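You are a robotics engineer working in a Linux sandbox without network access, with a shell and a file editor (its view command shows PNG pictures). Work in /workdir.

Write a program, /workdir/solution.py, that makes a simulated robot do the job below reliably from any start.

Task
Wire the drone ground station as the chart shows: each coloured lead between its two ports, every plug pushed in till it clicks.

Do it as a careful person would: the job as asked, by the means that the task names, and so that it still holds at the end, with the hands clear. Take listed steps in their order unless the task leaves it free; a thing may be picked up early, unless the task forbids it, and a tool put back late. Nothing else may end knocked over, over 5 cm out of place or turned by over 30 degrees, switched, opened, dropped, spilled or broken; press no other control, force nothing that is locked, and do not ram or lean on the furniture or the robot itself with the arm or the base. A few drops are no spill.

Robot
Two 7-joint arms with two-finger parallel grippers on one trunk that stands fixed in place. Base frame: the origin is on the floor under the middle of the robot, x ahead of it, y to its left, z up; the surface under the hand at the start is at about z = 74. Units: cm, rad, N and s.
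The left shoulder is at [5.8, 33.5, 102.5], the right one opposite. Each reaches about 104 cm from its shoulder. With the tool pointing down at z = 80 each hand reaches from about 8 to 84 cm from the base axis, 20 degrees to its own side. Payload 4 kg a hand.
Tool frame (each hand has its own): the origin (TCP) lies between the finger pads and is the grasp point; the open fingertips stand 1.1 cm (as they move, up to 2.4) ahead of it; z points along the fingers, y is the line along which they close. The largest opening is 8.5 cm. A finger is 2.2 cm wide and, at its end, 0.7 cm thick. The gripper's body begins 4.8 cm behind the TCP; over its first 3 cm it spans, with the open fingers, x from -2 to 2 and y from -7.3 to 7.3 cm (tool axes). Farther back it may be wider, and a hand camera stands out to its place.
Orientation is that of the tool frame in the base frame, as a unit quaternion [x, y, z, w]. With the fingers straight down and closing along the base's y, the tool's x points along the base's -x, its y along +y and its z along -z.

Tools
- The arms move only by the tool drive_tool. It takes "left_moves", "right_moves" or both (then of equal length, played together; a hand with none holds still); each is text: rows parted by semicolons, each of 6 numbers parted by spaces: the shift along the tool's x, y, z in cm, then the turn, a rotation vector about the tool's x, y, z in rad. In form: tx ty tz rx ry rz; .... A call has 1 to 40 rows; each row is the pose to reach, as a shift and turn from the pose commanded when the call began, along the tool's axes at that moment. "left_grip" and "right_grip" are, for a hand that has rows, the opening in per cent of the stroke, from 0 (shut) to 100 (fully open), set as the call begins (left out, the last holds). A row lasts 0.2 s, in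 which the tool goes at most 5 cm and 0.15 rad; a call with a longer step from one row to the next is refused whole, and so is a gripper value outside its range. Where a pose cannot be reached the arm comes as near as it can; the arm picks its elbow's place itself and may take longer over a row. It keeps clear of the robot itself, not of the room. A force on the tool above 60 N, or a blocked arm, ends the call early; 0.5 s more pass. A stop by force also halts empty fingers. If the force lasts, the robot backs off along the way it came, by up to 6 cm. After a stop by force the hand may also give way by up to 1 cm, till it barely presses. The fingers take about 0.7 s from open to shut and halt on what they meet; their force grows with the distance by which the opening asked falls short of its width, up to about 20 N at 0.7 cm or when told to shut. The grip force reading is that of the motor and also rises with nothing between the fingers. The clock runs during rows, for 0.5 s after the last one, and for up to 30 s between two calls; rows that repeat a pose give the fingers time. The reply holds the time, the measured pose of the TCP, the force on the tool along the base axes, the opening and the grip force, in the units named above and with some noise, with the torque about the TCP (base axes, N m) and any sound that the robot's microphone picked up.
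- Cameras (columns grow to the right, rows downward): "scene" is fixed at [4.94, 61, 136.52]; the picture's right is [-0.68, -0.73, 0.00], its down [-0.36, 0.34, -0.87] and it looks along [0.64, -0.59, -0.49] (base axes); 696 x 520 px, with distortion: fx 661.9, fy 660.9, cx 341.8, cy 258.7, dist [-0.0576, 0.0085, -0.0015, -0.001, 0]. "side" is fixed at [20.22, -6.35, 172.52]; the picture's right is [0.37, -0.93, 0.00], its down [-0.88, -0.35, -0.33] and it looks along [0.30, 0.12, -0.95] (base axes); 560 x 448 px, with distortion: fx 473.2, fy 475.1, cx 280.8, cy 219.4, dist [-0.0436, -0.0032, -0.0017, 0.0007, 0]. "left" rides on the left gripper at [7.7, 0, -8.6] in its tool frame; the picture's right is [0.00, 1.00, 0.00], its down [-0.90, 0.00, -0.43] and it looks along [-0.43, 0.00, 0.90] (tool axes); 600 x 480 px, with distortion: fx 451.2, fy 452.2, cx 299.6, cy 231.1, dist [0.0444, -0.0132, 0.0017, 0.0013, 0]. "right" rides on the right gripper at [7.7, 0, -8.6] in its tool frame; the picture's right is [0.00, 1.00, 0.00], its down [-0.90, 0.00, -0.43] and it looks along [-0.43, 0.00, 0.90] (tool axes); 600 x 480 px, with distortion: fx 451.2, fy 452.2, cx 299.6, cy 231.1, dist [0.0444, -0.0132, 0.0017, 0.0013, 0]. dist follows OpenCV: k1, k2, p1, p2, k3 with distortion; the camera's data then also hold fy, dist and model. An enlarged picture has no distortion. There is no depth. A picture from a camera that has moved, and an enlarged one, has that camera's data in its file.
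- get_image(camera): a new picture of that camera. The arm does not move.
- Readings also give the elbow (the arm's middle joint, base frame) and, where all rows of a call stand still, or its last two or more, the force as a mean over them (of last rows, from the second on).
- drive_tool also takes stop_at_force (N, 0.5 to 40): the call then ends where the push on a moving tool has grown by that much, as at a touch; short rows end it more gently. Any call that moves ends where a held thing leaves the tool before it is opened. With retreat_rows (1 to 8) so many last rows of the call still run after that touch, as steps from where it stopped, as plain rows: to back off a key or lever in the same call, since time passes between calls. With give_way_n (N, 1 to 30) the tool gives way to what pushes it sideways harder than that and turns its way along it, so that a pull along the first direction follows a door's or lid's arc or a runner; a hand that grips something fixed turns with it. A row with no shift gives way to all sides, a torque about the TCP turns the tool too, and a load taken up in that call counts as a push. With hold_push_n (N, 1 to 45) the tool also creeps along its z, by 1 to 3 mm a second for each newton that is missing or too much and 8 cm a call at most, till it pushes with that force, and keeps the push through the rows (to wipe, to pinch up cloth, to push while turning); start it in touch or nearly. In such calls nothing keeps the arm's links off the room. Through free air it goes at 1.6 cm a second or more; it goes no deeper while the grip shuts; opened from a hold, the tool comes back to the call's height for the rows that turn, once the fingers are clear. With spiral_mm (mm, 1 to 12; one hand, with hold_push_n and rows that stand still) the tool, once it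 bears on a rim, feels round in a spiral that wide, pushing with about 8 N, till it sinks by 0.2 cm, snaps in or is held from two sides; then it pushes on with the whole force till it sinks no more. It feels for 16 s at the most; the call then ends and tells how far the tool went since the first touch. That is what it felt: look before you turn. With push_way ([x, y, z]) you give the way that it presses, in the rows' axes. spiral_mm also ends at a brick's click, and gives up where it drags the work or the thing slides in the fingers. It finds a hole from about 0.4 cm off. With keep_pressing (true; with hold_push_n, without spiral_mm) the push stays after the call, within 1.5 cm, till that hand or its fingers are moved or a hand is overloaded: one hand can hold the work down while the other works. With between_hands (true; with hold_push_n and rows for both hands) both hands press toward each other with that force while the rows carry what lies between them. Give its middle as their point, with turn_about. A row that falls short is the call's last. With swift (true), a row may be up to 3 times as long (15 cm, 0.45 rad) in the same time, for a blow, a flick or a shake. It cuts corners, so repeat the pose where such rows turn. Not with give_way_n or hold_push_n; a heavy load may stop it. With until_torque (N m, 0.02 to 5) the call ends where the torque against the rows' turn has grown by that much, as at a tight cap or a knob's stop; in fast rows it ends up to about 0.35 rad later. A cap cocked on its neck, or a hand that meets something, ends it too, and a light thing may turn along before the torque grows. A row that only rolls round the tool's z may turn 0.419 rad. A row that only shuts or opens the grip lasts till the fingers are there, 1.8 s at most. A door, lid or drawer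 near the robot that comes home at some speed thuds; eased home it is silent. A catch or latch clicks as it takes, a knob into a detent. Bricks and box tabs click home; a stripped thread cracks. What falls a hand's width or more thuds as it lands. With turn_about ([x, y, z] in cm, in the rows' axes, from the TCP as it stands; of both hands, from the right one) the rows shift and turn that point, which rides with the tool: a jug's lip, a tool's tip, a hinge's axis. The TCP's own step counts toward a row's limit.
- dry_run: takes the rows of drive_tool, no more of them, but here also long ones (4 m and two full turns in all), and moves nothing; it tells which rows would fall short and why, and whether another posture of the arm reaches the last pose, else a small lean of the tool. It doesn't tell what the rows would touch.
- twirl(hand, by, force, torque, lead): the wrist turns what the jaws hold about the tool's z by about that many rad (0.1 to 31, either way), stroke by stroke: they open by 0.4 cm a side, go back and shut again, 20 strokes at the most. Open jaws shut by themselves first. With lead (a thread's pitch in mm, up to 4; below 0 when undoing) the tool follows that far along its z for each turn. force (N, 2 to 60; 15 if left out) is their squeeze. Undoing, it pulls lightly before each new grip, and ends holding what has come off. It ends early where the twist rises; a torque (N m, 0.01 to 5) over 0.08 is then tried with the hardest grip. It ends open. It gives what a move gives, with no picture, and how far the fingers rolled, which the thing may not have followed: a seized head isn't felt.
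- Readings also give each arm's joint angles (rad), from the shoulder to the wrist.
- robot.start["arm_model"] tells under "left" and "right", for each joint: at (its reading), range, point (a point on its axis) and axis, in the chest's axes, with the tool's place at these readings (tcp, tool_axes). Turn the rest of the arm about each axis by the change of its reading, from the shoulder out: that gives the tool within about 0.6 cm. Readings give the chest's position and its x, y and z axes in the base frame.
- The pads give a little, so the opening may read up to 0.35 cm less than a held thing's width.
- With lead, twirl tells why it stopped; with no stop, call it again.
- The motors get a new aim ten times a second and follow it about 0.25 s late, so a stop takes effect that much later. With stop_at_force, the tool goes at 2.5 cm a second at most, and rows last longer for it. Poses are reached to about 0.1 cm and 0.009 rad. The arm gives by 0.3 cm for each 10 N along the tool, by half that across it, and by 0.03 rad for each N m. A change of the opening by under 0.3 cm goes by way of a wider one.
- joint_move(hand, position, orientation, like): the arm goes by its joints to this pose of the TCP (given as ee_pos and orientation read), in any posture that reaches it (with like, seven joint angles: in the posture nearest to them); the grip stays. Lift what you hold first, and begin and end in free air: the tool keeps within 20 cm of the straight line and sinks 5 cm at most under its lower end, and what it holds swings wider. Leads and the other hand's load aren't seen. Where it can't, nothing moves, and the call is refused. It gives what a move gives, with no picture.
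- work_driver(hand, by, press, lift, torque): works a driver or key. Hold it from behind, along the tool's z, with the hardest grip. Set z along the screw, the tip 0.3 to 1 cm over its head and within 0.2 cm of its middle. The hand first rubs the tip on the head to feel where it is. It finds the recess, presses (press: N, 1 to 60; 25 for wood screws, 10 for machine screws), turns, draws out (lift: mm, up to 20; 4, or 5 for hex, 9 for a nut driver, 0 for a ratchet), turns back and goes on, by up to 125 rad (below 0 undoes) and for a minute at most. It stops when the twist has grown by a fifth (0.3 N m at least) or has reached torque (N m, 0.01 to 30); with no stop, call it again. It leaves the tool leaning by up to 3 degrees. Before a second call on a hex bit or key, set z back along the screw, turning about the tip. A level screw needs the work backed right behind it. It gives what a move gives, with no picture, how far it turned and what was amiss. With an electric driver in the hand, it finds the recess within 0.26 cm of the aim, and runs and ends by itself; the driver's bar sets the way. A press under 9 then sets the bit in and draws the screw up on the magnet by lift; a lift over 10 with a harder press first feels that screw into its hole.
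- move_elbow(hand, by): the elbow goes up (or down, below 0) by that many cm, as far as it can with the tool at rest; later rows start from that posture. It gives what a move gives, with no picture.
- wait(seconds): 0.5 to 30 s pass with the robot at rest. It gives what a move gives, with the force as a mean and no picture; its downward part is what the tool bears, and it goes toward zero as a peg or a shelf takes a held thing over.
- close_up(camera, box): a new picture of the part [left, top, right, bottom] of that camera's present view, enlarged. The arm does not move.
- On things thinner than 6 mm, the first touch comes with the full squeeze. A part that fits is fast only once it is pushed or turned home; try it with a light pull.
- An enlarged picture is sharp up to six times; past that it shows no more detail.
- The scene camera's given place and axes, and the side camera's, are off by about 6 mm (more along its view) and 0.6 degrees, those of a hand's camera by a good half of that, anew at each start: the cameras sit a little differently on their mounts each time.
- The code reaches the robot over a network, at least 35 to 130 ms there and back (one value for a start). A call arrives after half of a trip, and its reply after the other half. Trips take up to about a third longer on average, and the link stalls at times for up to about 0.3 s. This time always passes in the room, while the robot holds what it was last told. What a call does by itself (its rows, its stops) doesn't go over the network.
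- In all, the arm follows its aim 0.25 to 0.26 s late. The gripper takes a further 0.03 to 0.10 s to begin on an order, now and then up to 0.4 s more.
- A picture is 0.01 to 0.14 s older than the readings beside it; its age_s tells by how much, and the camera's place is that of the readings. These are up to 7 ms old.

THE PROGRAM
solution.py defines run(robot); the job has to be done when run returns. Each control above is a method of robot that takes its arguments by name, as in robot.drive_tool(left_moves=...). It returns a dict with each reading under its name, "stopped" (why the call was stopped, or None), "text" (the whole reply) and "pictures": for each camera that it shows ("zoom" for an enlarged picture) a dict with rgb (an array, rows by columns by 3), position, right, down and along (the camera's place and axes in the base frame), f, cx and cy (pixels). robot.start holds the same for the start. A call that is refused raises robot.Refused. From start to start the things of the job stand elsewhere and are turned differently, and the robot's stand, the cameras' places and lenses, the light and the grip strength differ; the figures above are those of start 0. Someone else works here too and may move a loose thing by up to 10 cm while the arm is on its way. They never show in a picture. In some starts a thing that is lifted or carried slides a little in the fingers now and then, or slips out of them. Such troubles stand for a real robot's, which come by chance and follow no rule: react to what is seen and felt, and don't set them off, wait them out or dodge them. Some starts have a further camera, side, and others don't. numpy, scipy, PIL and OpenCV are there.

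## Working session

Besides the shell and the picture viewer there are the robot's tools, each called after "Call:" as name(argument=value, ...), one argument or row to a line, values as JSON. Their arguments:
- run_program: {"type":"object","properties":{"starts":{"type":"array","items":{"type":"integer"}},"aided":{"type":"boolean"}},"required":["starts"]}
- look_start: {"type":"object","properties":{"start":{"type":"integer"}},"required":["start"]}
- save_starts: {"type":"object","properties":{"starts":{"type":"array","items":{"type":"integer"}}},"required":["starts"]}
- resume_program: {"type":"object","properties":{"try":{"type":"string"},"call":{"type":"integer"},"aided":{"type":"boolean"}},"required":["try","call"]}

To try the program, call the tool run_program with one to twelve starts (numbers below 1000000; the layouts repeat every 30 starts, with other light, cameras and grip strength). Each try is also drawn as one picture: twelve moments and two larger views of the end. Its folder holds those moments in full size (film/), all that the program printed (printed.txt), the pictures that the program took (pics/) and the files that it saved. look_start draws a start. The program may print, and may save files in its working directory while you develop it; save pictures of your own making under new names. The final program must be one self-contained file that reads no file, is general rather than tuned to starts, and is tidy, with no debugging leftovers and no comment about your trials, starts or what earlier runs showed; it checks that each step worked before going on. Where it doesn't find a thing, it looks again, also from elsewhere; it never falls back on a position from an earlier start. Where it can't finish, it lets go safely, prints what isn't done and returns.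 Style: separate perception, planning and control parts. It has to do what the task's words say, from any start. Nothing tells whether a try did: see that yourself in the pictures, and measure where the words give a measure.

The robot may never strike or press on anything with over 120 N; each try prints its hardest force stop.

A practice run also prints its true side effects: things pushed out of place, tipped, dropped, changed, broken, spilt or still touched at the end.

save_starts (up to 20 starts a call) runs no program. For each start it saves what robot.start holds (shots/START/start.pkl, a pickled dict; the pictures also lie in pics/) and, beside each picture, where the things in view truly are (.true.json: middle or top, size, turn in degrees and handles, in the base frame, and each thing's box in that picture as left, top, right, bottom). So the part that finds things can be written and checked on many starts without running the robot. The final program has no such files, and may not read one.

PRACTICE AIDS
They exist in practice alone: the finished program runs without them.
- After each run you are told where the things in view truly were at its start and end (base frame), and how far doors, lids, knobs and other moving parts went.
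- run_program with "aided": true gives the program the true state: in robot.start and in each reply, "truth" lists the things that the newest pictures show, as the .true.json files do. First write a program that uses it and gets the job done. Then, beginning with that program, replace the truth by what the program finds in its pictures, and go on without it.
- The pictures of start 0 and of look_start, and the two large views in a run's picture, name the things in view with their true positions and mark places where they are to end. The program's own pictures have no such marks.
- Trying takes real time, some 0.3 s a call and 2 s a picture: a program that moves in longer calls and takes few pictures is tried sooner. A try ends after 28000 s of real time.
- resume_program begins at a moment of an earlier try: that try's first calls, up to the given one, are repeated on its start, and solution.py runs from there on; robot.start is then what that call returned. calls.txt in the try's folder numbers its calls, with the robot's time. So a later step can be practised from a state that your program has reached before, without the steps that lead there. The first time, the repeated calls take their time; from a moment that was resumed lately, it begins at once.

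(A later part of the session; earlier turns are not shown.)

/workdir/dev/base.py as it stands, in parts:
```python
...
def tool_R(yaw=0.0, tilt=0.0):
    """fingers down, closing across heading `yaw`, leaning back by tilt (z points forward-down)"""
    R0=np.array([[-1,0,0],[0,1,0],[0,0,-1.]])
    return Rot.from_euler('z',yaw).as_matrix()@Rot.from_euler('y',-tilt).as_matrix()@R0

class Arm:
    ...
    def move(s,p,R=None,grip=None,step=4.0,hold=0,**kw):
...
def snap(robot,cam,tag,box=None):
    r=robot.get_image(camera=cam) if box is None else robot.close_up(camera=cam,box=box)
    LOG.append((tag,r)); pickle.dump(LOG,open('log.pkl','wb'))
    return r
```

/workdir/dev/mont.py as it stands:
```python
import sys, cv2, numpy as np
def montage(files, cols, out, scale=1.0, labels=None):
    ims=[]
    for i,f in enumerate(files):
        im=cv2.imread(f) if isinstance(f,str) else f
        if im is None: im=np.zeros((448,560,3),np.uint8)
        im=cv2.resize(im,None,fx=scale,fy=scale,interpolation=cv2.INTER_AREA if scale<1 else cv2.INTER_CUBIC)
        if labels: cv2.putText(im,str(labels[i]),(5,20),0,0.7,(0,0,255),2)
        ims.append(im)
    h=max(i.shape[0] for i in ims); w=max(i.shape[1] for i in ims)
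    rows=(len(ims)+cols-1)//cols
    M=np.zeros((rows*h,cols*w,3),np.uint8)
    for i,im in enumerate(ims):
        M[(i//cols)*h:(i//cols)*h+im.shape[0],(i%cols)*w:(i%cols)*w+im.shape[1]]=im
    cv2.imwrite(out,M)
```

```bash
cd /workdir; ls -R runs/003_start0 | head -70; head -c 3000 runs/003_start0/printed.txt; cat runs/003_start0/calls.txt
```

```text
runs/003_start0:
calls.txt
film
film.png
log.pkl
pics
printed.txt
solution.py

runs/003_start0/film:
00_0s.png
01_0s.png
02_7s.png
03_7s.png
04_7s.png
05_12s.png
06_12s.png
07_14s.png
08_14s.png
09_14s.png
10_14s.png
11_14s.png

runs/003_start0/pics:
000_left.json
000_left.png
000_right.json
000_right.png
000_scene.json
000_scene.png
000_side.json
000_side.png
003_left.json
003_left.png
006_left.json
006_left.png
007_zoom.json
007_zoom.png
009_left.json
009_left.png
010_zoom.json
010_zoom.png
012_left.json
012_left.png
013_zoom.json
013_zoom.png
016_left.json
016_left.png
017_zoom.json
017_zoom.png
019_left.json
019_left.png
020_scene.json
020_scene.png
/workdir/runs/003_start0 ['.link', 'solution.py', 'printed.txt', 'pics']
clock: 2.2
left_ee_pos: [48.43, 24.64, 102.31]
left_orientation: [0.0, 1.0, 0.0, 0.0]
left_force: [-0.7, 0.1, 0.3]
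left_wrist_torque: [-0.04, 0.03, 0.01]
left_width: 8.51
left_finger_force: 0.1
left_joint angles: [-0.283, 0.401, -0.691, 1.531, 0.26, 1.304, 2.704]
left_elbow: [20.97, 38.09, 141.68]
right_ee_pos: [40.13, -37.99, 107.91]
right_orientation: [0.0, 1.0, 0.001, 0.002]
right_force: [-1.0, -0.3, -0.4]
right_wrist_torque: [-0.02, 0.01, 0.02]
right_width: 8.53
right_finger_force: 0.0
right_joint angles: [-1.103, 0.223, -1.161, 1.641, 0.206, 1.412, 3.061]
right_elbow: [9.1, -41.13, 143.35]
right joints allow a turn about the tool's z of: [6.283, -0.873]
chest position: [-0.01, 0.0, 102.46]
chest axes: [[1.0, 0.0, 0.0], [0.0, 1.0, 0.0], [0.0, 0.0, 1.0]] [] 1.6345198154449463
clock: 4.0
left_ee_pos: [41.95, 4.95, 107.93]
left_orientation: [0.001, 0.992, 0.004, -0.123]
left_force: [-0.1, 0.1, -0.5]
left_wrist_torque: [-0.01, 0.06, -0.03]
left_width: 8.51
left_finger_force: 0.1
left_joint angles: [0.22, 0.6, -0.716, 1.086, 0.199, 1.749, 2.286]
left_elbow: [28.93, 28.62, 137.52]
right_ee_pos: [40.13, -37.99, 107.9]
right_orientation: [0.0, 1.0, 0.0, 0.0]
right_force: [0.7, 0.9, 0.1]
right_wrist_torque: [0.01, 0.05, 0.03]
right_width: 8.53
right_finger_force: 0.0
right_joint angles: [-1.096, 0.225, -1.157, 1.639, 0.209, 1.414, 3.058]
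right_elbow: [9.39, -41.21, 143.59]
left joints allow a turn about the tool's z of: [1.222, -5.934]
chest position: [-0.01, 0.0, 102.46]
chest axes: [[1.0, 0.0, 0.0], [0.0, 1.0, 0.0], [0.0, 0.0, 1.0]] []
taken ['left'] 4.006108999252319
clock: 6.7
left_ee_pos: [58.0, 19.95, 83.89]
left_orientation: [0.001, 0.969, 0.0, 0.247]
left_force: [-0.1, -0.1, -0.5]
left_wrist_torque: [0.03, 0.0, 0.06]
left_width: 8.51
left_finger_force: 0.1
left_joint angles: [0.318, 0.576, -0.024, 2.012, 1.15, 0.187, 1.707]
left_elbow: [27.85, 26.39, 137.7]
right_ee_pos: [40.14, -38.01, 107.89]
right_orientation: [0.0, 1.0, 0.0, 0.0]
right_force: [-0.1, -0.7, 1.3]
right_wrist_torque: [-0.01, -0.03, 0.0]
right_width: 8.53
right_finger_force: 0.0
right_joint angles: [-1.094, 0.225, -1.157, 1.639, 0.209, 1.415, 3.056]
right_elbow: [9.39, -41.21, 143.59]
left joints allow a turn about the tool's z of: [1.571, -6.283]
chest position: [-0.01, 0.0, 102.46]
chest axes: [[1.0, 0.0, 0.0], [0.0, 1.0, 0.0], [0.0, 0.0, 1.0]]
2.01 times; it has an f, cx and cy of its own {'position': array([47.14, 19.96, 87.81]), 'right': array([8.0e-04, 1.0e+00, 2.1e-03]), 'down': array([ 0.5852, -0.0022,  0.8109]), 'along': array([ 8.109e-01,  5.000e-04, -5.852e-01]), 'f': 905.3, 'cx': 299.6, 'cy': 341.0, 'age_s': 0.045, 'rgb': (479, 600, 3)}
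clock: 8.9
left_ee_pos: [58.18, 8.02, 83.95]
left_orientation: [0.0, 0.969, 0.002, 0.249]
left_force: [-0.6, 0.1, 0.1]
left_wrist_torque: [0.0, 0.01, 0.04]
left_width: 8.51
left_finger_force: 0.0
left_joint angles: [0.508, 0.66, -0.122, 1.822, 1.009, 0.414, 1.661 2.2 s drive_tool
2 4.0 s drive_tool
3 4.1 s get_image
4 6.7 s drive_tool
5 6.8 s get_image
6 6.9 s close_up
7 8.9 s drive_tool
8 9.0 s get_image
9 9.1 s close_up
10 10.5 s drive_tool
11 10.6 s get_image
12 10.7 s close_up
13 12.1 s drive_tool
14 12.2 s get_image
15 12.3 s close_up
16 14.2 s drive_tool
17 14.3 s get_image
18 14.4 s get_image
```

```bash
cd /workdir; python3 -c "
import sys,glob; sys.path.insert(0,'dev')
from mont import *
f=sorted(glob.glob('runs/003_start0/pics/0*.png'))[4:]
montage(f,3,'dev/m.png',1,[x[-12:-4] for x in f])
"
```

```text
(no output)
```

View /workdir/dev/m.png

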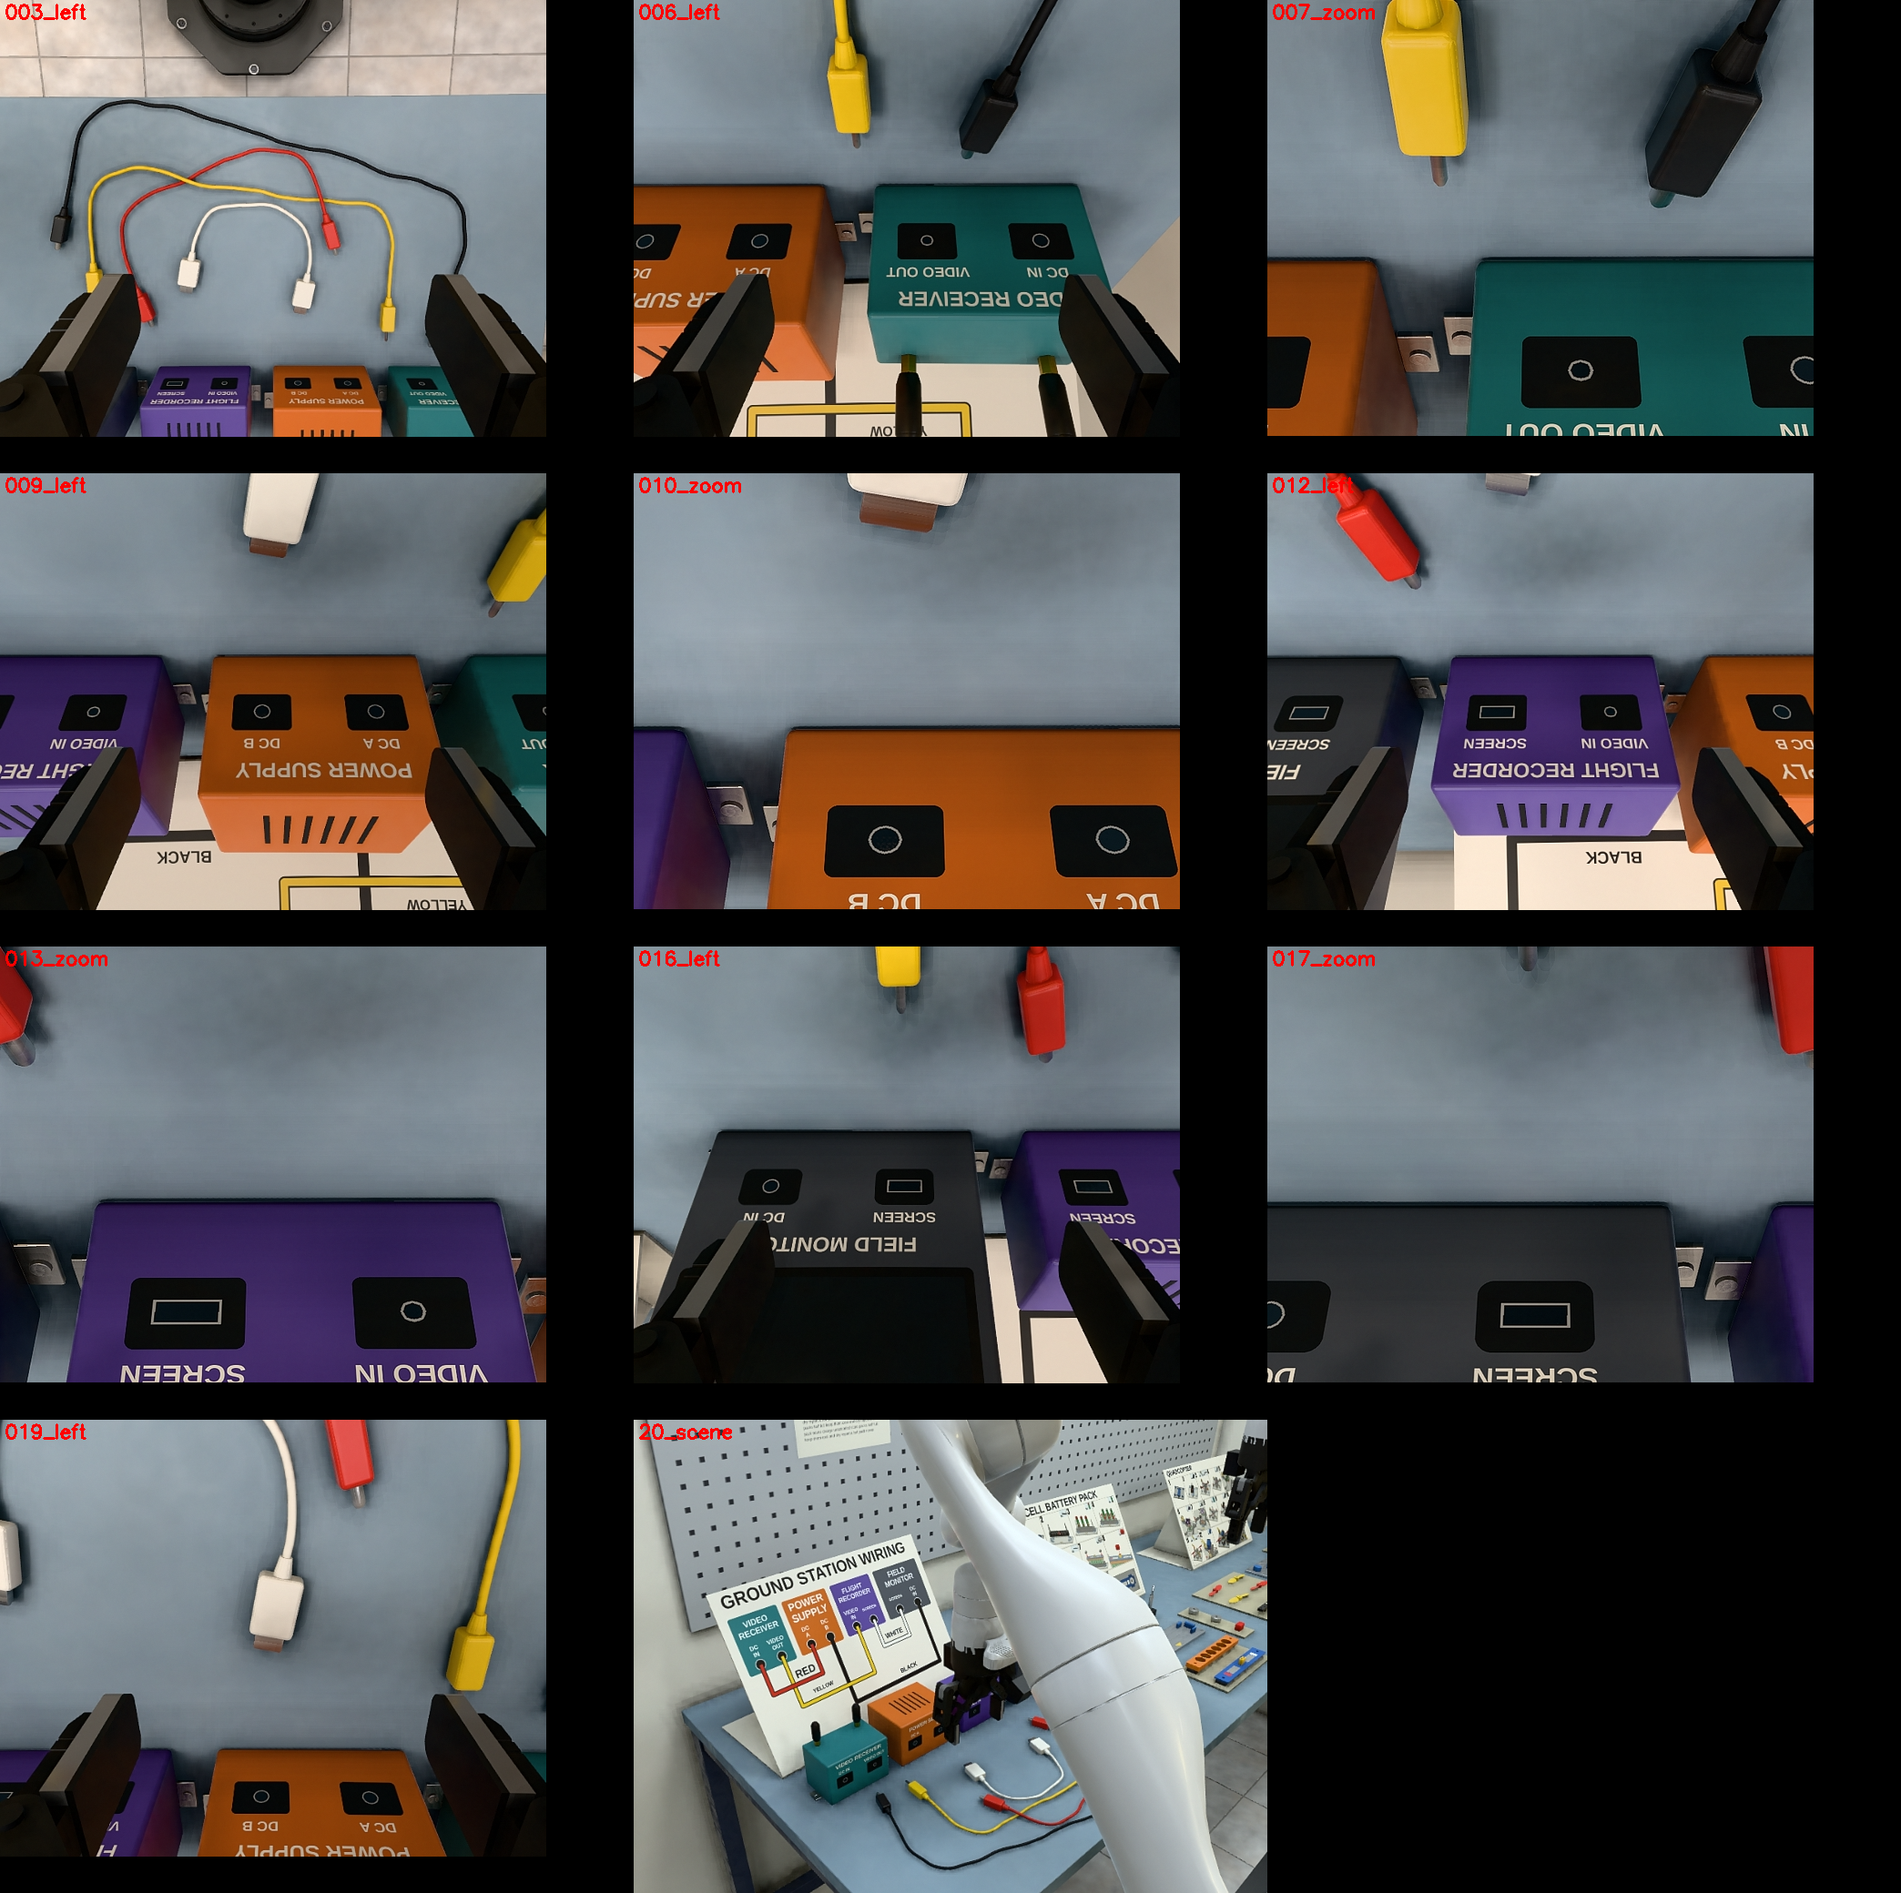

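```bash
cd /workdir; cat > dev/cam.py <<'E'
import numpy as np, cv2, json, pickle
from scipy.spatial.transform import Rotation as Rot
class Cam:
    def __init__(s,d):
        s.rgb=d.get('rgb'); s.p=np.array(d['position'],float)
        M=np.array([d['right'],d['down'],d['along']],float).T
        u,_,vt=np.linalg.svd(M); s.R=u@vt
        s.K=np.array([[d['f'],0,d['cx']],[0,d.get('fy',d['f']),d['cy']],[0,0,1.]])
        s.dist=np.array(d.get('dist',np.zeros(5)),float)
    def proj(s,P):
        P=np.asarray(P,float); c=(P-s.p)@s.R
        x,y=c[...,0]/c[...,2],c[...,1]/c[...,2]; k1,k2,p1,p2,k3=s.dist
        r=x*x+y*y; g=1+r*(k1+r*(k2+r*k3))
        return np.stack([s.K[0,0]*(x*g+2*p1*x*y+p2*(r+2*x*x))+s.K[0,2], s.K[1,1]*(y*g+p1*(r+2*y*y)+2*p2*x*y)+s.K[1,2]],-1)
    def ray(s,uv):
        uv=np.asarray(uv,float); n=cv2.undistortPoints(uv.reshape(-1,1,2),s.K,s.dist).reshape(-1,2)
        d=np.c_[n,np.ones(len(n))]@s.R.T
        return (d/np.linalg.norm(d,axis=1)[:,None]).reshape(uv.shape[:-1]+(3,))
    def onz(s,uv,z):
        d=s.ray(uv); return s.p+d*((z-s.p[2])/d[...,2])[...,None]
    def rect(s,o,a,b,w,h,res):
        u,v=np.meshgrid(np.arange(w)*res,np.arange(h)*res)
        q=s.proj(np.array(o)+u[...,None]*np.array(a)+v[...,None]*np.array(b)).astype(np.float32)
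        return cv2.remap(s.rgb,q[...,0],q[...,1],cv2.INTER_LINEAR)
def tri(obs):
    A=np.zeros((3,3));b=np.zeros(3)
    for c,uv in obs:
        d=c.ray(uv); M=np.eye(3)-np.outer(d,d); A+=M;b+=M@c.p
    P=np.linalg.solve(A,b); return P,[np.round(c.proj(P)-uv,1).tolist() for c,uv in obs]
def load(path):
    d=json.load(open(path[:-4]+'.json')); d['rgb']=cv2.imread(path)[...,::-1].copy(); return Cam(d)
def save(f,rgb): cv2.imwrite(f,np.ascontiguousarray(rgb[...,::-1]))
E
python3 -c "
import sys; sys.path.insert(0,'dev')
from cam import *
C={k:load(f'runs/003_start0/pics/{k:03d}_left.png') for k in (3,6,9,12,16,19)}
def ring(c,uv):
    g=c.rgb.astype(float).min(2); u,v=map(int,uv)
    w=g[v-11:v+12,u-22:u+23]; w=np.clip(w-60,0,None); yy,xx=np.mgrid[v-11:v+12,u-22:u+23]
    return np.array([(w*xx).sum(),(w*yy).sum()])/w.sum()
s=2088/1932
def P(k,x,y):
    ox,oy={6:(696,0),9:(0,520),12:(1392,520),16:(696,1040),19:(0,1560)}[k]
    return C[k],ring(C[k],(x*s-ox,y*s-oy))
print('DCA',tri([P(6,772,244),P(9,382,723),P(19,376,1827)]))
print('DCB',tri([P(6,656,244),P(9,266,723),P(12,1811,723),P(19,265,1826)]))
print('VIN',tri([P(9,95,723),P(12,1636,723)]))
print('SCR1',tri([P(12,1521,723),P(16,1110,1206)]))
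print('SCR2',tri([P(12,1330,723),P(16,919,1206)]))
ims=[C[k].rect([66.3,y+9,88],[0,-1,0],[0,0,-1],450,375,0.04) for k,y in((6,21),(9,9),(12,-3),(16,-14))]
save('dev/m.png',np.hstack(ims))
"
```

```text
DCA (array([63.8887517 , 12.95022673, 77.47893739]), [[0.0, -0.3], [0.1, 0.4], [-0.1, -0.0]])Traceback (most recent call last):
  File "<string>", line 14, in <module>
    print('DCB',tri([P(6,656,244),P(9,266,723),P(12,1811,723),P(19,265,1826)]))
                     ~^^^^^^^^^^^
  File "<string>", line 12, in P
    return C[k],ring(C[k],(x*s-ox,y*s-oy))
                ~~~~^^^^^^^^^^^^^^^^^^^^^^
  File "<string>", line 8, in ring
    return np.array([(w*xx).sum(),(w*yy).sum()])/w.sum()
                      ~^~~
ValueError: operands could not be broadcast together with shapes (23,0) (23,45) 
```

View /workdir/dev/m.png

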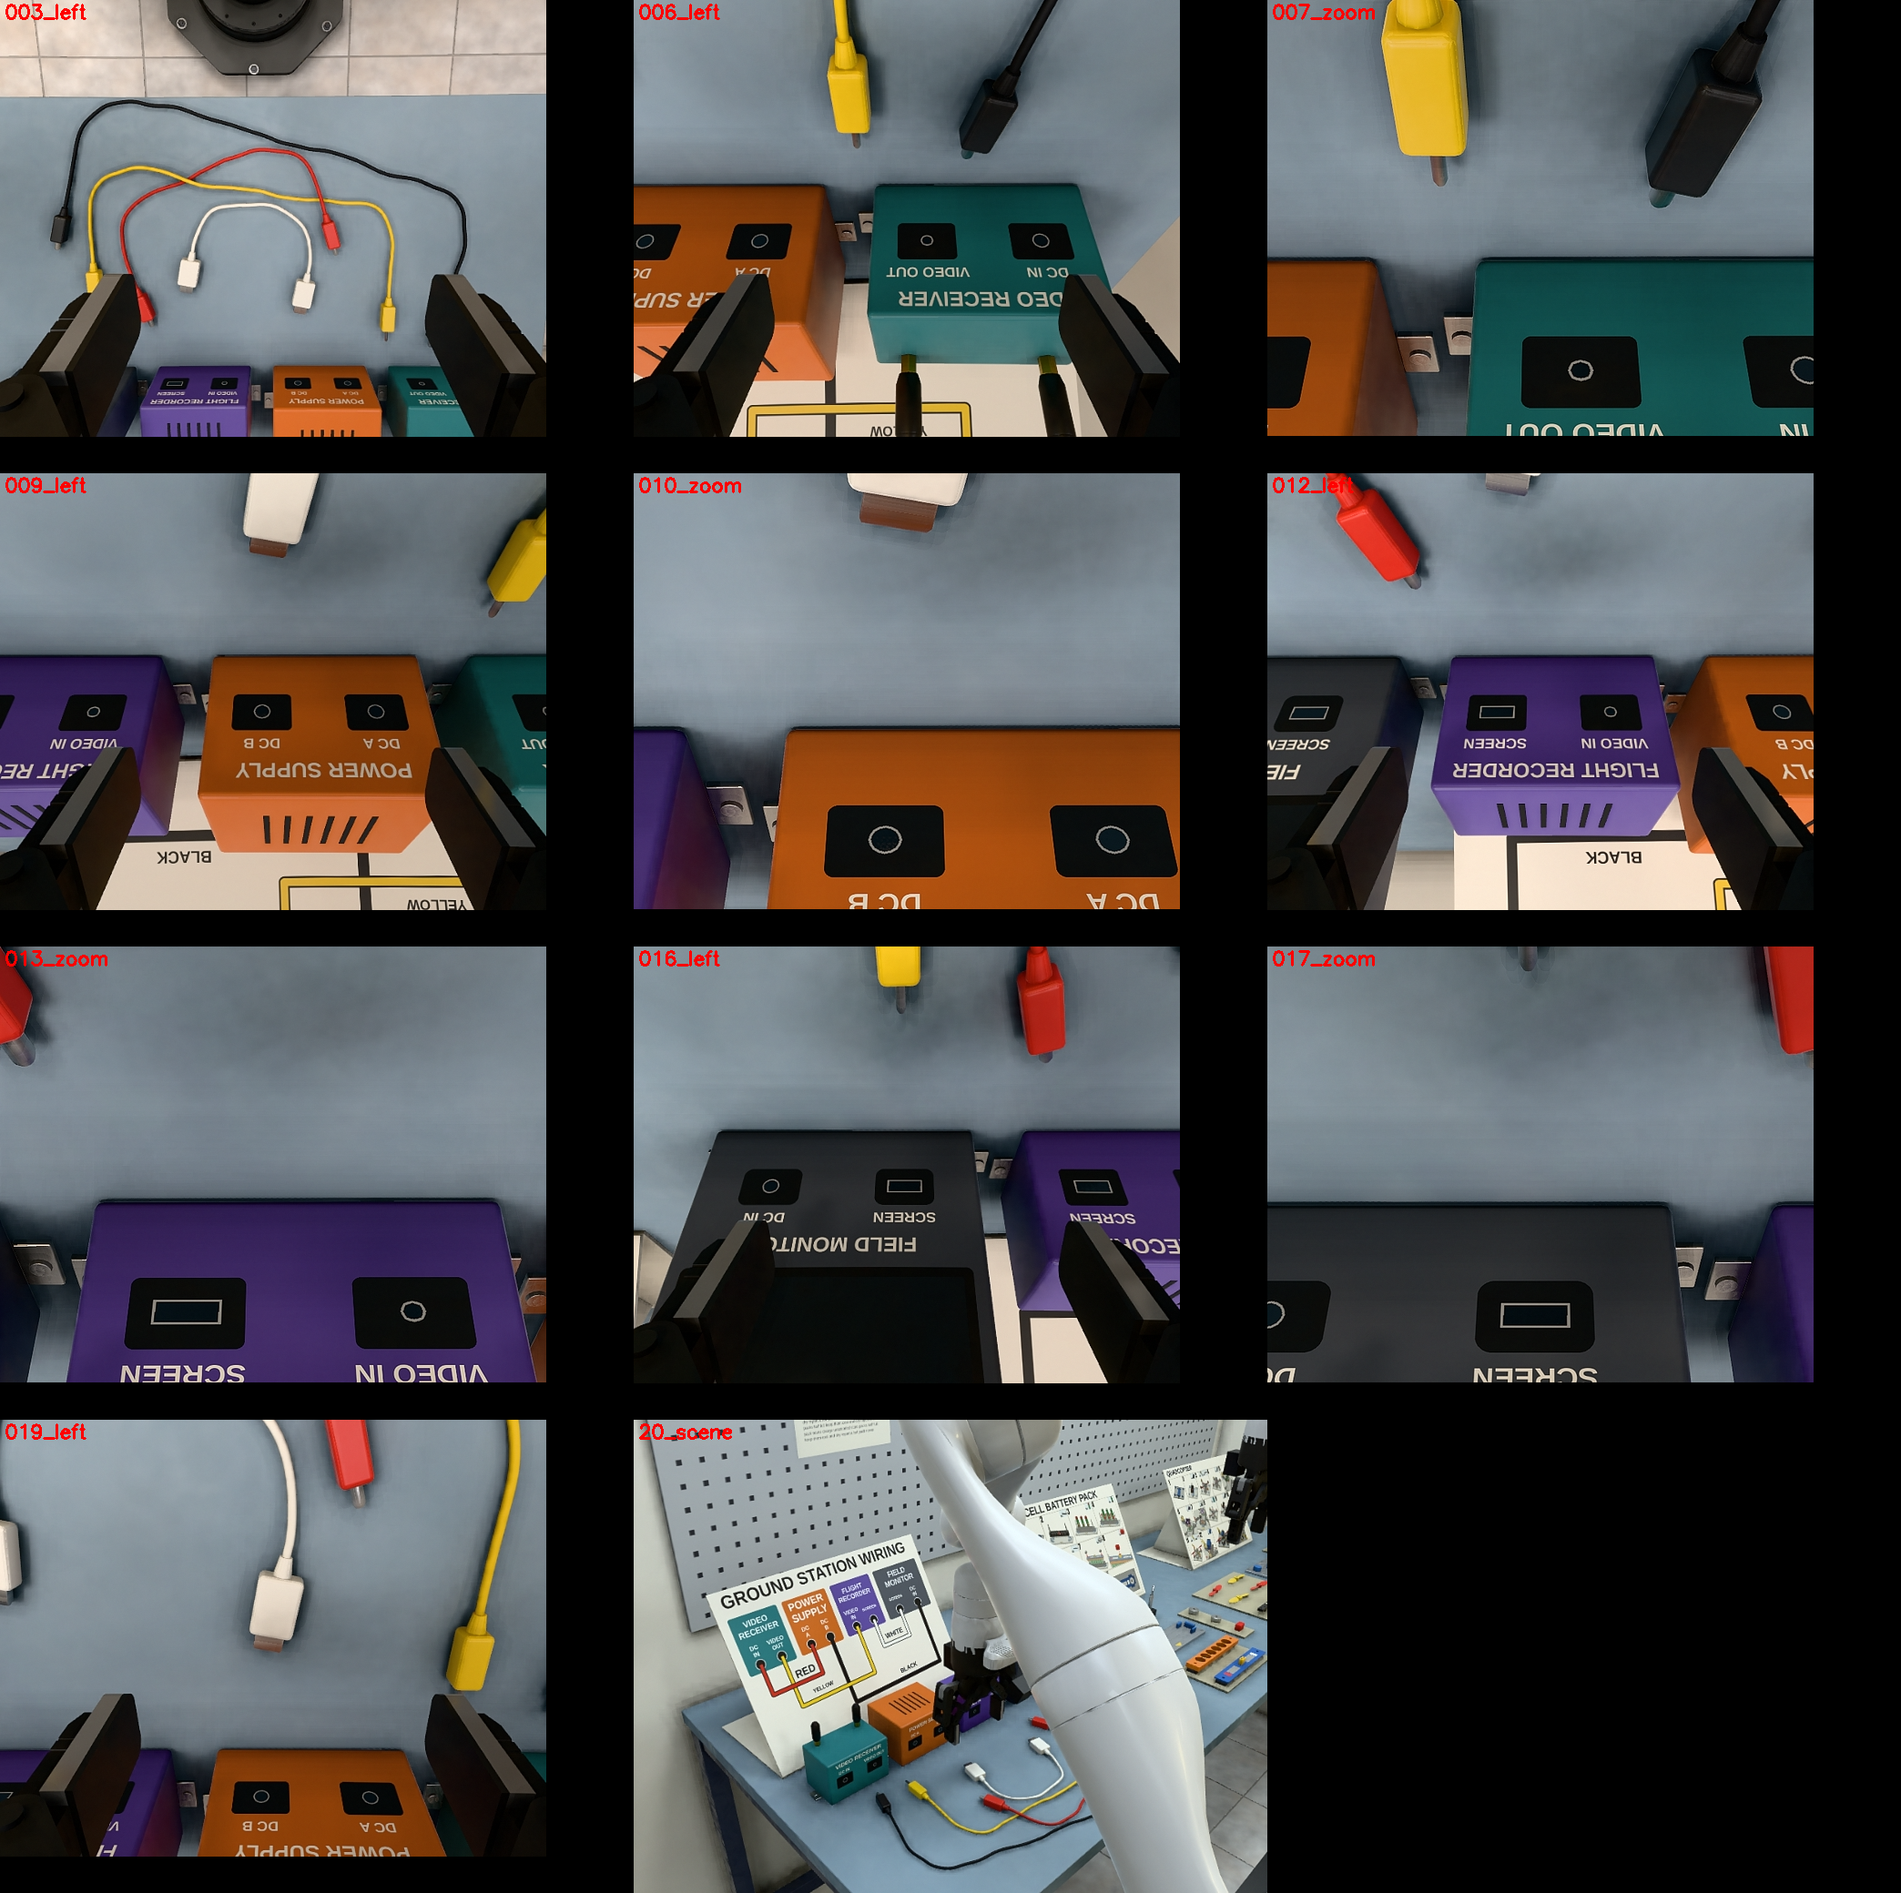

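```bash
cd /workdir; rm dev/m.png; python3 -c "
import sys; sys.path.insert(0,'dev')
from cam import *
C={k:load(f'runs/003_start0/pics/{k:03d}_left.png') for k in (3,6,9,12,16,19)}
def ring(c,uv):
    g=c.rgb.astype(float).min(2); u,v=map(int,uv)
    w=g[v-11:v+12,u-22:u+23]; w=np.clip(w-60,0,None); yy,xx=np.mgrid[v-11:v+12,u-22:u+23]
    return np.array([(w*xx).sum(),(w*yy).sum()])/w.sum()
s=2088/1932
def P(k,x,y):
    ox,oy={6:(696,0),9:(0,520),12:(1392,520),16:(696,1040),19:(0,1560)}[k]
    return C[k],ring(C[k],(x*s-ox,y*s-oy))
print('DCA',tri([P(6,772,244),P(9,382,723),P(19,376,1827)]))
print('DCB',tri([P(9,266,723),P(12,1811,723),P(19,265,1826)]))
print('VIN',tri([P(9,95,723),P(12,1636,723)]))
print('SCR1',tri([P(12,1521,723),P(16,1110,1206)]))
print('SCR2',tri([P(12,1330,723),P(16,919,1206)]))
ims=[C[k].rect([63.9,y+9,88],[0,-1,0],[0,0,-1],450,375,0.04) for k,y in((6,21),(9,9),(12,-3),(16,-14))]
save('dev/m.png',np.hstack(ims))
"
```

```text
DCA (array([63.8887517 , 12.95022673, 77.47893739]), [[0.0, -0.3], [0.1, 0.4], [-0.1, -0.0]])
DCB (array([63.88628269,  7.53166199, 77.46936042]), [[-0.1, 0.4], [0.0, -0.5], [0.1, 0.2]])
VIN (array([64.00596415, -0.43516348, 77.39701836]), [[-0.0, 0.4], [-0.0, -0.4]])
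SCR1 (array([63.90934016, -5.83781725, 77.42496127]), [[0.0, -0.5], [0.0, 0.5]])
SCR2 (array([ 64.07891217, -14.80953999,  77.41384943]), [[-0.0, 0.5], [0.0, -0.5]])
```

View /workdir/dev/m.png

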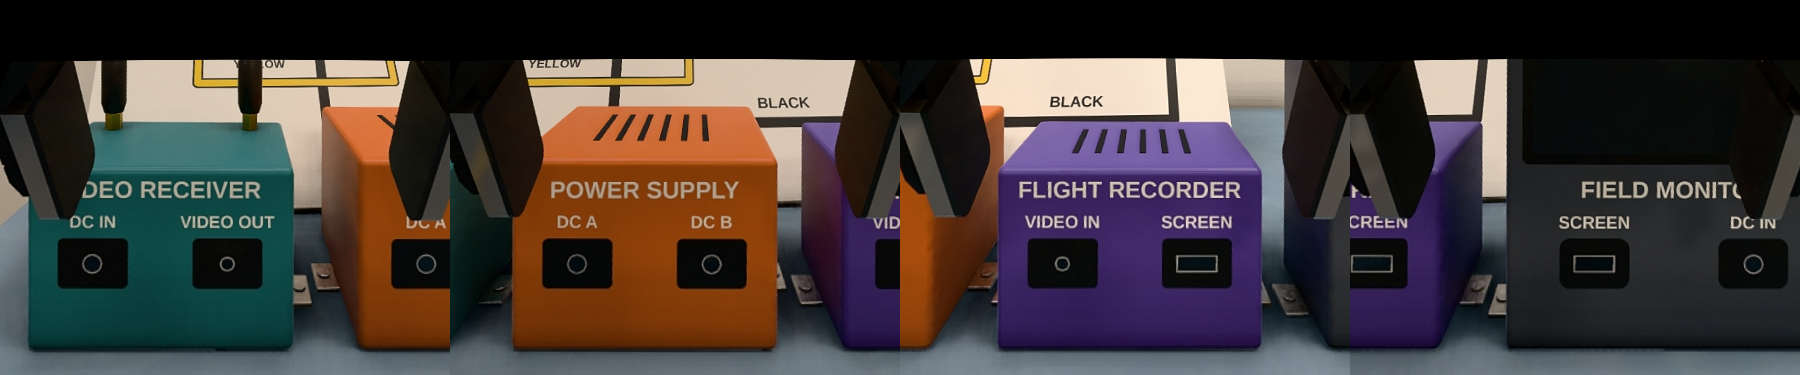

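```bash
cd /workdir; cat > dev/e2.py <<'E'
def brief(tag,r,s='left'):
    extra=[l for l in r['text'].split('\n') if not l.startswith(('left_','right_','chest','clock','left joints','right joints'))]
    print(tag,r['clock'],r[s+'_ee_pos'],r[s+'_orientation'],'F',r[s+'_force'],'T',r[s+'_wrist_torque'],'w',r[s+'_width'],r[s+'_finger_force'],r['stopped'],extra)
def run(robot):
    L=Arm(robot,'left'); R=Arm(robot,'right')
    r=R.move([40,-38,108])
    for tilt,g in((0,0),(0,16),(0,40),(0.35,16)):
        r=L.move([58,2,79],tool_R(0,tilt),grip=g,hold=3); brief('above',r)
        r=L.move([58,2,75],step=0.2,stop_at_force=3); brief(f'touch {tilt} {g}',r)
    r=L.move([58,2,82])
    tilt=0.35
    c=np.array([52.4,-4.8,74.6]); yaw=np.radians(-11)
    Rg=tool_R(yaw,tilt); ax=np.array([np.cos(yaw),np.sin(yaw),0])
    c=c+0.2*ax
    tip=c.copy(); tip[2]=74+0.38+0.15
    p=tip-Rg[:,2]*2.35
    r=L.move(p+[0,0,4],Rg,grip=45,hold=2); brief('pre',r); snap(robot,'left','pre')
    r=L.move(p,Rg,step=1,hold=1); brief('down',r); snap(robot,'left','down')
    r=L.move(p,Rg,grip=0,hold=4); brief('closed',r); snap(robot,'left','closed')
    print([t for t in snap(robot,'scene','s')['truth'] if t['name']=='white plug'])
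    off=Rg.T@(c-0.2*ax-p); print('off',off)
    r=L.move(p+[0,0,3],Rg,step=1,hold=1); brief('lift',r); r=snap(robot,'left','lift')
    print([t for t in r['truth'] if t['name']=='white plug'])
    Ri=tool_R(0,tilt)
    port=np.array([63.9,-14.8,77.42])
    p=port-[2.4+1.0,0,0]-Ri@off
    r=L.move(p,Ri,step=1.5,hold=2); brief('at port',r); r=snap(robot,'left','atport')
    print([t for t in r['truth'] if t['name']=='white plug'])
    for i in range(12):
        r=L.move(L.cp+[0.2,0,0],step=0.2,hold=2); brief('in',r)
        if r['left_force'][0]<-22: break
    r=snap(robot,'left','in'); print([t for t in r['truth'] if t['name']=='white plug'])
    r=L.move(L.cp,grip=45,hold=4); brief('open',r)
    r=L.move(L.cp-Ri[:,2]*6,step=1.5); brief('back',r)
    r=snap(robot,'left','back'); print([t for t in r['truth'] if t['name']=='white plug'])
E
cat dev/base.py dev/e2.py > solution.py
```

```text
(no output)
```

Call:
run_program(
  starts=[0],
  aided=true,
)

```text
start 0: the program ran to its end; ended at 57 s after 37 calls; force stops 0; side effects: none; picture: runs/004_start0/film.png
truly, at the start (base frame, cm): black lead middle [41.0, 5.6, 74.3]; black plug middle [59.0, 23.0, 74.7], turned -106.0 degrees; black plug middle [47.3, -18.4, 74.7], turned -106.0 degrees; yellow lead middle [45.3, 1.3, 74.3]; yellow plug middle [58.0, 17.4, 74.7], turned -91.0 degrees; yellow plug middle [53.8, -15.2, 74.7], turned -89.0 degrees; red lead middle [43.8, -2.4, 74.3]; red plug middle [48.2, 10.9, 74.7], turned -74.0 degrees; red plug middle [56.5, -10.0, 74.7], turned -71.0 degrees; white lead middle [47.2, 2.9, 74.3]; white plug middle [54.9, 8.0, 74.6], turned -101.0 degrees; white plug middle [52.4, -4.8, 74.6], turned -101.0 degrees; battery cell middle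 [49.8, -34.4, 78.0], turned -90.0 degrees; battery cell middle [55.0, -34.4, 78.0], turned -90.0 degrees; battery cell middle [60.2, -34.4, 78.0], turned -90.0 degrees; battery cell middle [49.8, -39.6, 78.0], turned -90.0 degrees
truly, at the end (base frame, cm): black lead middle [41.0, 5.6, 74.3]; black plug middle [59.0, 23.0, 74.7], turned -106.0 degrees; black plug middle [47.3, -18.4, 74.7], turned -106.0 degrees; yellow lead middle [45.3, 1.3, 74.3]; yellow plug middle [58.0, 17.4, 74.7], turned -91.0 degrees; yellow plug middle [53.8, -15.2, 74.7], turned -89.0 degrees; red lead middle [43.8, -2.4, 74.3]; red plug middle [48.2, 10.9, 74.7], turned -74.0 degrees; red plug middle [56.5, -10.0, 74.7], turned -71.0 degrees; white lead middle [53.8, -8.6, 75.5]; white plug middle [55.1, 2.5, 74.6], turned -39.0 degrees; white plug middle [62.4, -15.1, 77.6], turned -90.0 degrees; battery cell middle [60.2, -34.4, 78.0], turned -90.0 degrees; battery cell middle [55.0, -34.4, 78.0], turned -90.0 degrees; battery cell middle [49.8, -34.4, 78.0], turned -90.0 degrees; cell stand middle [55.0, -37.0, 75.0], turned -90.0 degrees
None []
[{'name': 'white plug', 'centre': [55.0, 3.0, 74.6], 'size': [2.1, 1.2, 4.8], 'yaw': -44.0, 'tilt': 90, 'foot_top_z': [74.0, 75.2]}, {'name': 'white plug', 'centre': [60.4, -14.7, 77.5], 'size': [2.1, 1.2, 4.8], 'yaw': -90.0, 'tilt': 90, 'foot_top_z': [76.9, 78.1]}]
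in 37.0 [60.06, -14.72, 79.6] [0.002, 0.985, -0.001, 0.173] F [-0.6, 0.1, 0.4] T [0.0, -0.01, 0.01] w 2.09 20.0 None []
in 38.4 [60.35, -14.65, 79.59] [0.002, 0.985, -0.001, 0.173] F [-0.1, -0.2, -0.4] T [-0.02, 0.04, -0.02] w 2.09 19.9 None []
in 39.8 [60.53, -14.66, 79.57] [0.002, 0.985, -0.001, 0.173] F [0.4, 0.1, 1.3] T [0.04, 0.0, 0.03] w 2.09 19.5 None []
in 41.2 [60.73, -14.72, 79.57] [0.001, 0.985, 0.0, 0.173] F [-0.2, 0.2, -0.7] T [0.0, 0.0, 0.0] w 2.09 19.7 None []
in 42.6 [60.89, -14.71, 79.51] [0.002, 0.985, -0.001, 0.173] F [0.2, 0.0, 0.0] T [0.01, 0.0, 0.05] w 2.09 19.7 None []
in 44.0 [60.98, -14.72, 79.55] [0.002, 0.985, 0.0, 0.172] F [-2.3, 1.0, -0.3] T [0.04, 0.04, 0.01] w 2.09 20.5 None []
in 45.5 [60.98, -14.75, 79.53] [0.002, 0.985, 0.001, 0.17] F [-4.9, 0.3, 1.2] T [0.0, 0.05, 0.02] w 2.09 20.1 None []
in 46.9 [60.99, -14.82, 79.48] [0.002, 0.986, 0.0, 0.169] F [-8.0, 1.0, 2.3] T [0.01, 0.12, 0.09] w 2.09 19.4 None []
in 48.4 [61.01, -14.86, 79.5] [0.002, 0.986, 0.0, 0.167] F [-9.8, 1.2, 1.5] T [0.08, 0.21, 0.06] w 2.09 19.7 None []
in 49.8 [61.03, -14.89, 79.52] [0.002, 0.986, 0.001, 0.165] F [-12.9, 2.7, 2.4] T [0.02, 0.22, 0.1] w 2.09 19.7 None []
in 51.2 [61.48, -15.07, 79.68] [0.003, 0.986, -0.001, 0.168] F [-10.3, 0.1, 1.5] T [0.03, 0.15, 0.02] w 2.13 19.5 None []
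in 52.6 [61.77, -15.09, 79.68] [0.003, 0.986, -0.001, 0.169] F [-8.3, -0.4, 3.2] T [-0.04, 0.1, -0.03] w 2.09 20.3 None ['heard: snap']
[{'name': 'white plug', 'centre': [55.1, 2.5, 74.6], 'size': [2.1, 1.2, 4.8], 'yaw': -39.0, 'tilt': 90, 'foot_top_z': [74.0, 75.2]}, {'name': 'white plug', 'centre': [62.4, -15.1, 77.6], 'size': [2.1, 1.2, 4.8], 'yaw': -90.0, 'tilt': 91, 'foot_top_z': [76.9, 78.2]}]
open 55.0 [61.77, -15.09, 79.69] [0.003, 0.986, -0.002, 0.169] F [0.9, -0.2, 0.4] T [0.0, 0.0, 0.01] w 3.8 0.0 None []
back 56.7 [60.29, -14.78, 85.15] [-0.001, 0.985, -0.001, 0.174] F [-0.4, 0.0, 0.0] T [-0.02, 0.0, -0.01] w 3.8 0.1 None []
[{'name': 'white plug', 'centre': [55.1, 2.5, 74.6], 'size': [2.1, 1.2, 4.8], 'yaw': -39.0, 'tilt': 90, 'foot_top_z': [74.0, 75.2]}, {'name': 'white plug', 'centre': [62.4, -15.1, 77.6], 'size': [2.1, 1.2, 4.8], 'yaw': -90.0, 'tilt': 91, 'foot_top_z': [76.9, 78.2]}]
```

```bash
cd /workdir; head -19 runs/004_start0/printed.txt | cut -c1-330; python3 -c "
import sys,glob; sys.path.insert(0,'dev')
from mont import *
f=sorted(glob.glob('runs/004_start0/pics/0*_left.png'))[1:]
montage(f,4,'dev/m.png',0.8,[x[-12:-4] for x in f])
"
```

```text
above 5.2 [57.81, 1.88, 79.03] [-0.001, 1.0, 0.0, 0.001] F [-0.5, 0.3, -0.3] T [-0.02, 0.0, -0.02] w 0.0 16.6 None []
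touch 0 0 8.8 [58.01, 2.05, 76.4] [-0.001, 1.0, 0.0, 0.0] F [0.6, 0.3, 0.8] T [0.02, 0.02, 0.0] w 0.0 16.1 stopped in row 15 (left hand): the force on the tool changed by as much as was asked; the commanded pose now lies on the row's line, as far along as the tool got ["stopped in row 15 (left hand): the force on the tool change
above 10.3 [57.94, 1.8, 79.01] [-0.001, 1.0, 0.0, 0.001] F [-0.3, 0.0, -0.7] T [0.0, 0.0, -0.02] w 1.37 0.1 None []
touch 0 16 13.8 [57.99, 1.99, 76.41] [-0.001, 1.0, 0.0, 0.0] F [0.4, 0.2, 1.2] T [0.01, -0.05, 0.0] w 1.37 0.0 stopped in row 15 (left hand): the force on the tool changed by as much as was asked; the commanded pose now lies on the row's line, as far along as the tool got ["stopped in row 15 (left hand): the force on the tool ch
above 15.3 [57.94, 2.0, 78.98] [-0.001, 1.0, 0.0, 0.0] F [-0.2, -0.4, 0.2] T [0.01, 0.03, 0.02] w 3.39 0.0 None []
touch 0 40 18.9 [58.07, 2.0, 76.29] [-0.001, 1.0, 0.0, 0.0] F [0.7, 0.5, 0.8] T [0.03, -0.01, 0.0] w 3.39 0.1 stopped in row 15 (left hand): the force on the tool changed by as much as was asked; the commanded pose now lies on the row's line, as far along as the tool got ["stopped in row 15 (left hand): the force on the tool cha
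above 20.7 [57.94, 1.92, 79.04] [0.002, 0.984, 0.0, 0.175] F [-0.7, -0.4, 0.3] T [0.01, -0.02, -0.01] w 1.4 0.0 None []
touch 0.35 16 24.1 [57.91, 1.9, 76.65] [0.002, 0.985, 0.0, 0.175] F [0.0, 0.9, 1.4] T [0.0, 0.01, 0.02] w 1.4 0.0 stopped in row 14 (left hand): the force on the tool changed by as much as was asked; the commanded pose now lies on the row's line, as far along as the tool got ["stopped in row 14 (left hand): the force on the tool
pre 26.8 [51.93, -4.56, 80.77] [0.093, 0.98, -0.016, 0.175] F [-0.1, -0.7, 0.7] T [0.0, -0.01, 0.03] w 3.8 0.1 None []
down 28.7 [51.81, -4.58, 76.69] [0.097, 0.98, -0.017, 0.174] F [-0.2, 0.4, 0.3] T [0.01, 0.02, -0.01] w 3.8 0.0 None []
closed 30.6 [51.82, -4.57, 76.71] [0.096, 0.98, -0.017, 0.174] F [0.4, -0.5, 0.4] T [-0.04, 0.02, 0.01] w 2.14 19.2 None []
[{'name': 'white plug', 'centre': [54.9, 8.0, 74.6], 'size': [2.1, 1.2, 4.8], 'yaw': -101.0, 'tilt': 90, 'foot_top_z': [74.0, 75.2]}, {'name': 'white plug', 'centre': [52.4, -4.7, 74.6], 'size': [2.1, 1.2, 4.8], 'yaw': -101.0, 'tilt': 90, 'foot_top_z': [74.0, 75.2]}]
off [ 1.63871696e-01 -1.28082662e-16  2.21566435e+00]
lift 32.5 [51.78, -4.57, 79.81] [0.096, 0.98, -0.017, 0.174] F [-0.7, -0.2, 0.1] T [0.0, 0.0, -0.01] w 2.14 20.0 None []
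[{'name': 'white plug', 'centre': [54.9, 8.0, 74.6], 'size': [2.1, 1.2, 4.8], 'yaw': -101.0, 'tilt': 90, 'foot_top_z': [74.0, 75.2]}, {'name': 'white plug', 'centre': [52.4, -4.7, 77.7], 'size': [2.1, 1.2, 4.8], 'yaw': -101.0, 'tilt': 90, 'foot_top_z': [77.1, 78.3]}]
at port 35.4 [59.83, -14.67, 79.57] [0.002, 0.985, -0.001, 0.173] F [-1.2, -0.6, 0.0] T [0.01, 0.04, 0.02] w 2.14 19.5 None []
[{'name': 'white plug', 'centre': [55.0, 3.0, 74.6], 'size': [2.1, 1.2, 4.8], 'yaw': -44.0, 'tilt': 90, 'foot_top_z': [74.0, 75.2]}, {'name': 'white plug', 'centre': [60.4, -14.7, 77.5], 'size': [2.1, 1.2, 4.8], 'yaw': -90.0, 'tilt': 90, 'foot_top_z': [76.9, 78.1]}]
in 37.0 [60.06, -14.72, 79.6] [0.002, 0.985, -0.001, 0.173] F [-0.6, 0.1, 0.4] T [0.0, -0.01, 0.01] w 2.09 20.0 None []
in 38.4 [60.35, -14.65, 79.59] [0.002, 0.985, -0.001, 0.173] F [-0.1, -0.2, -0.4] T [-0.02, 0.04, -0.02] w 2.09 19.9 None []
```

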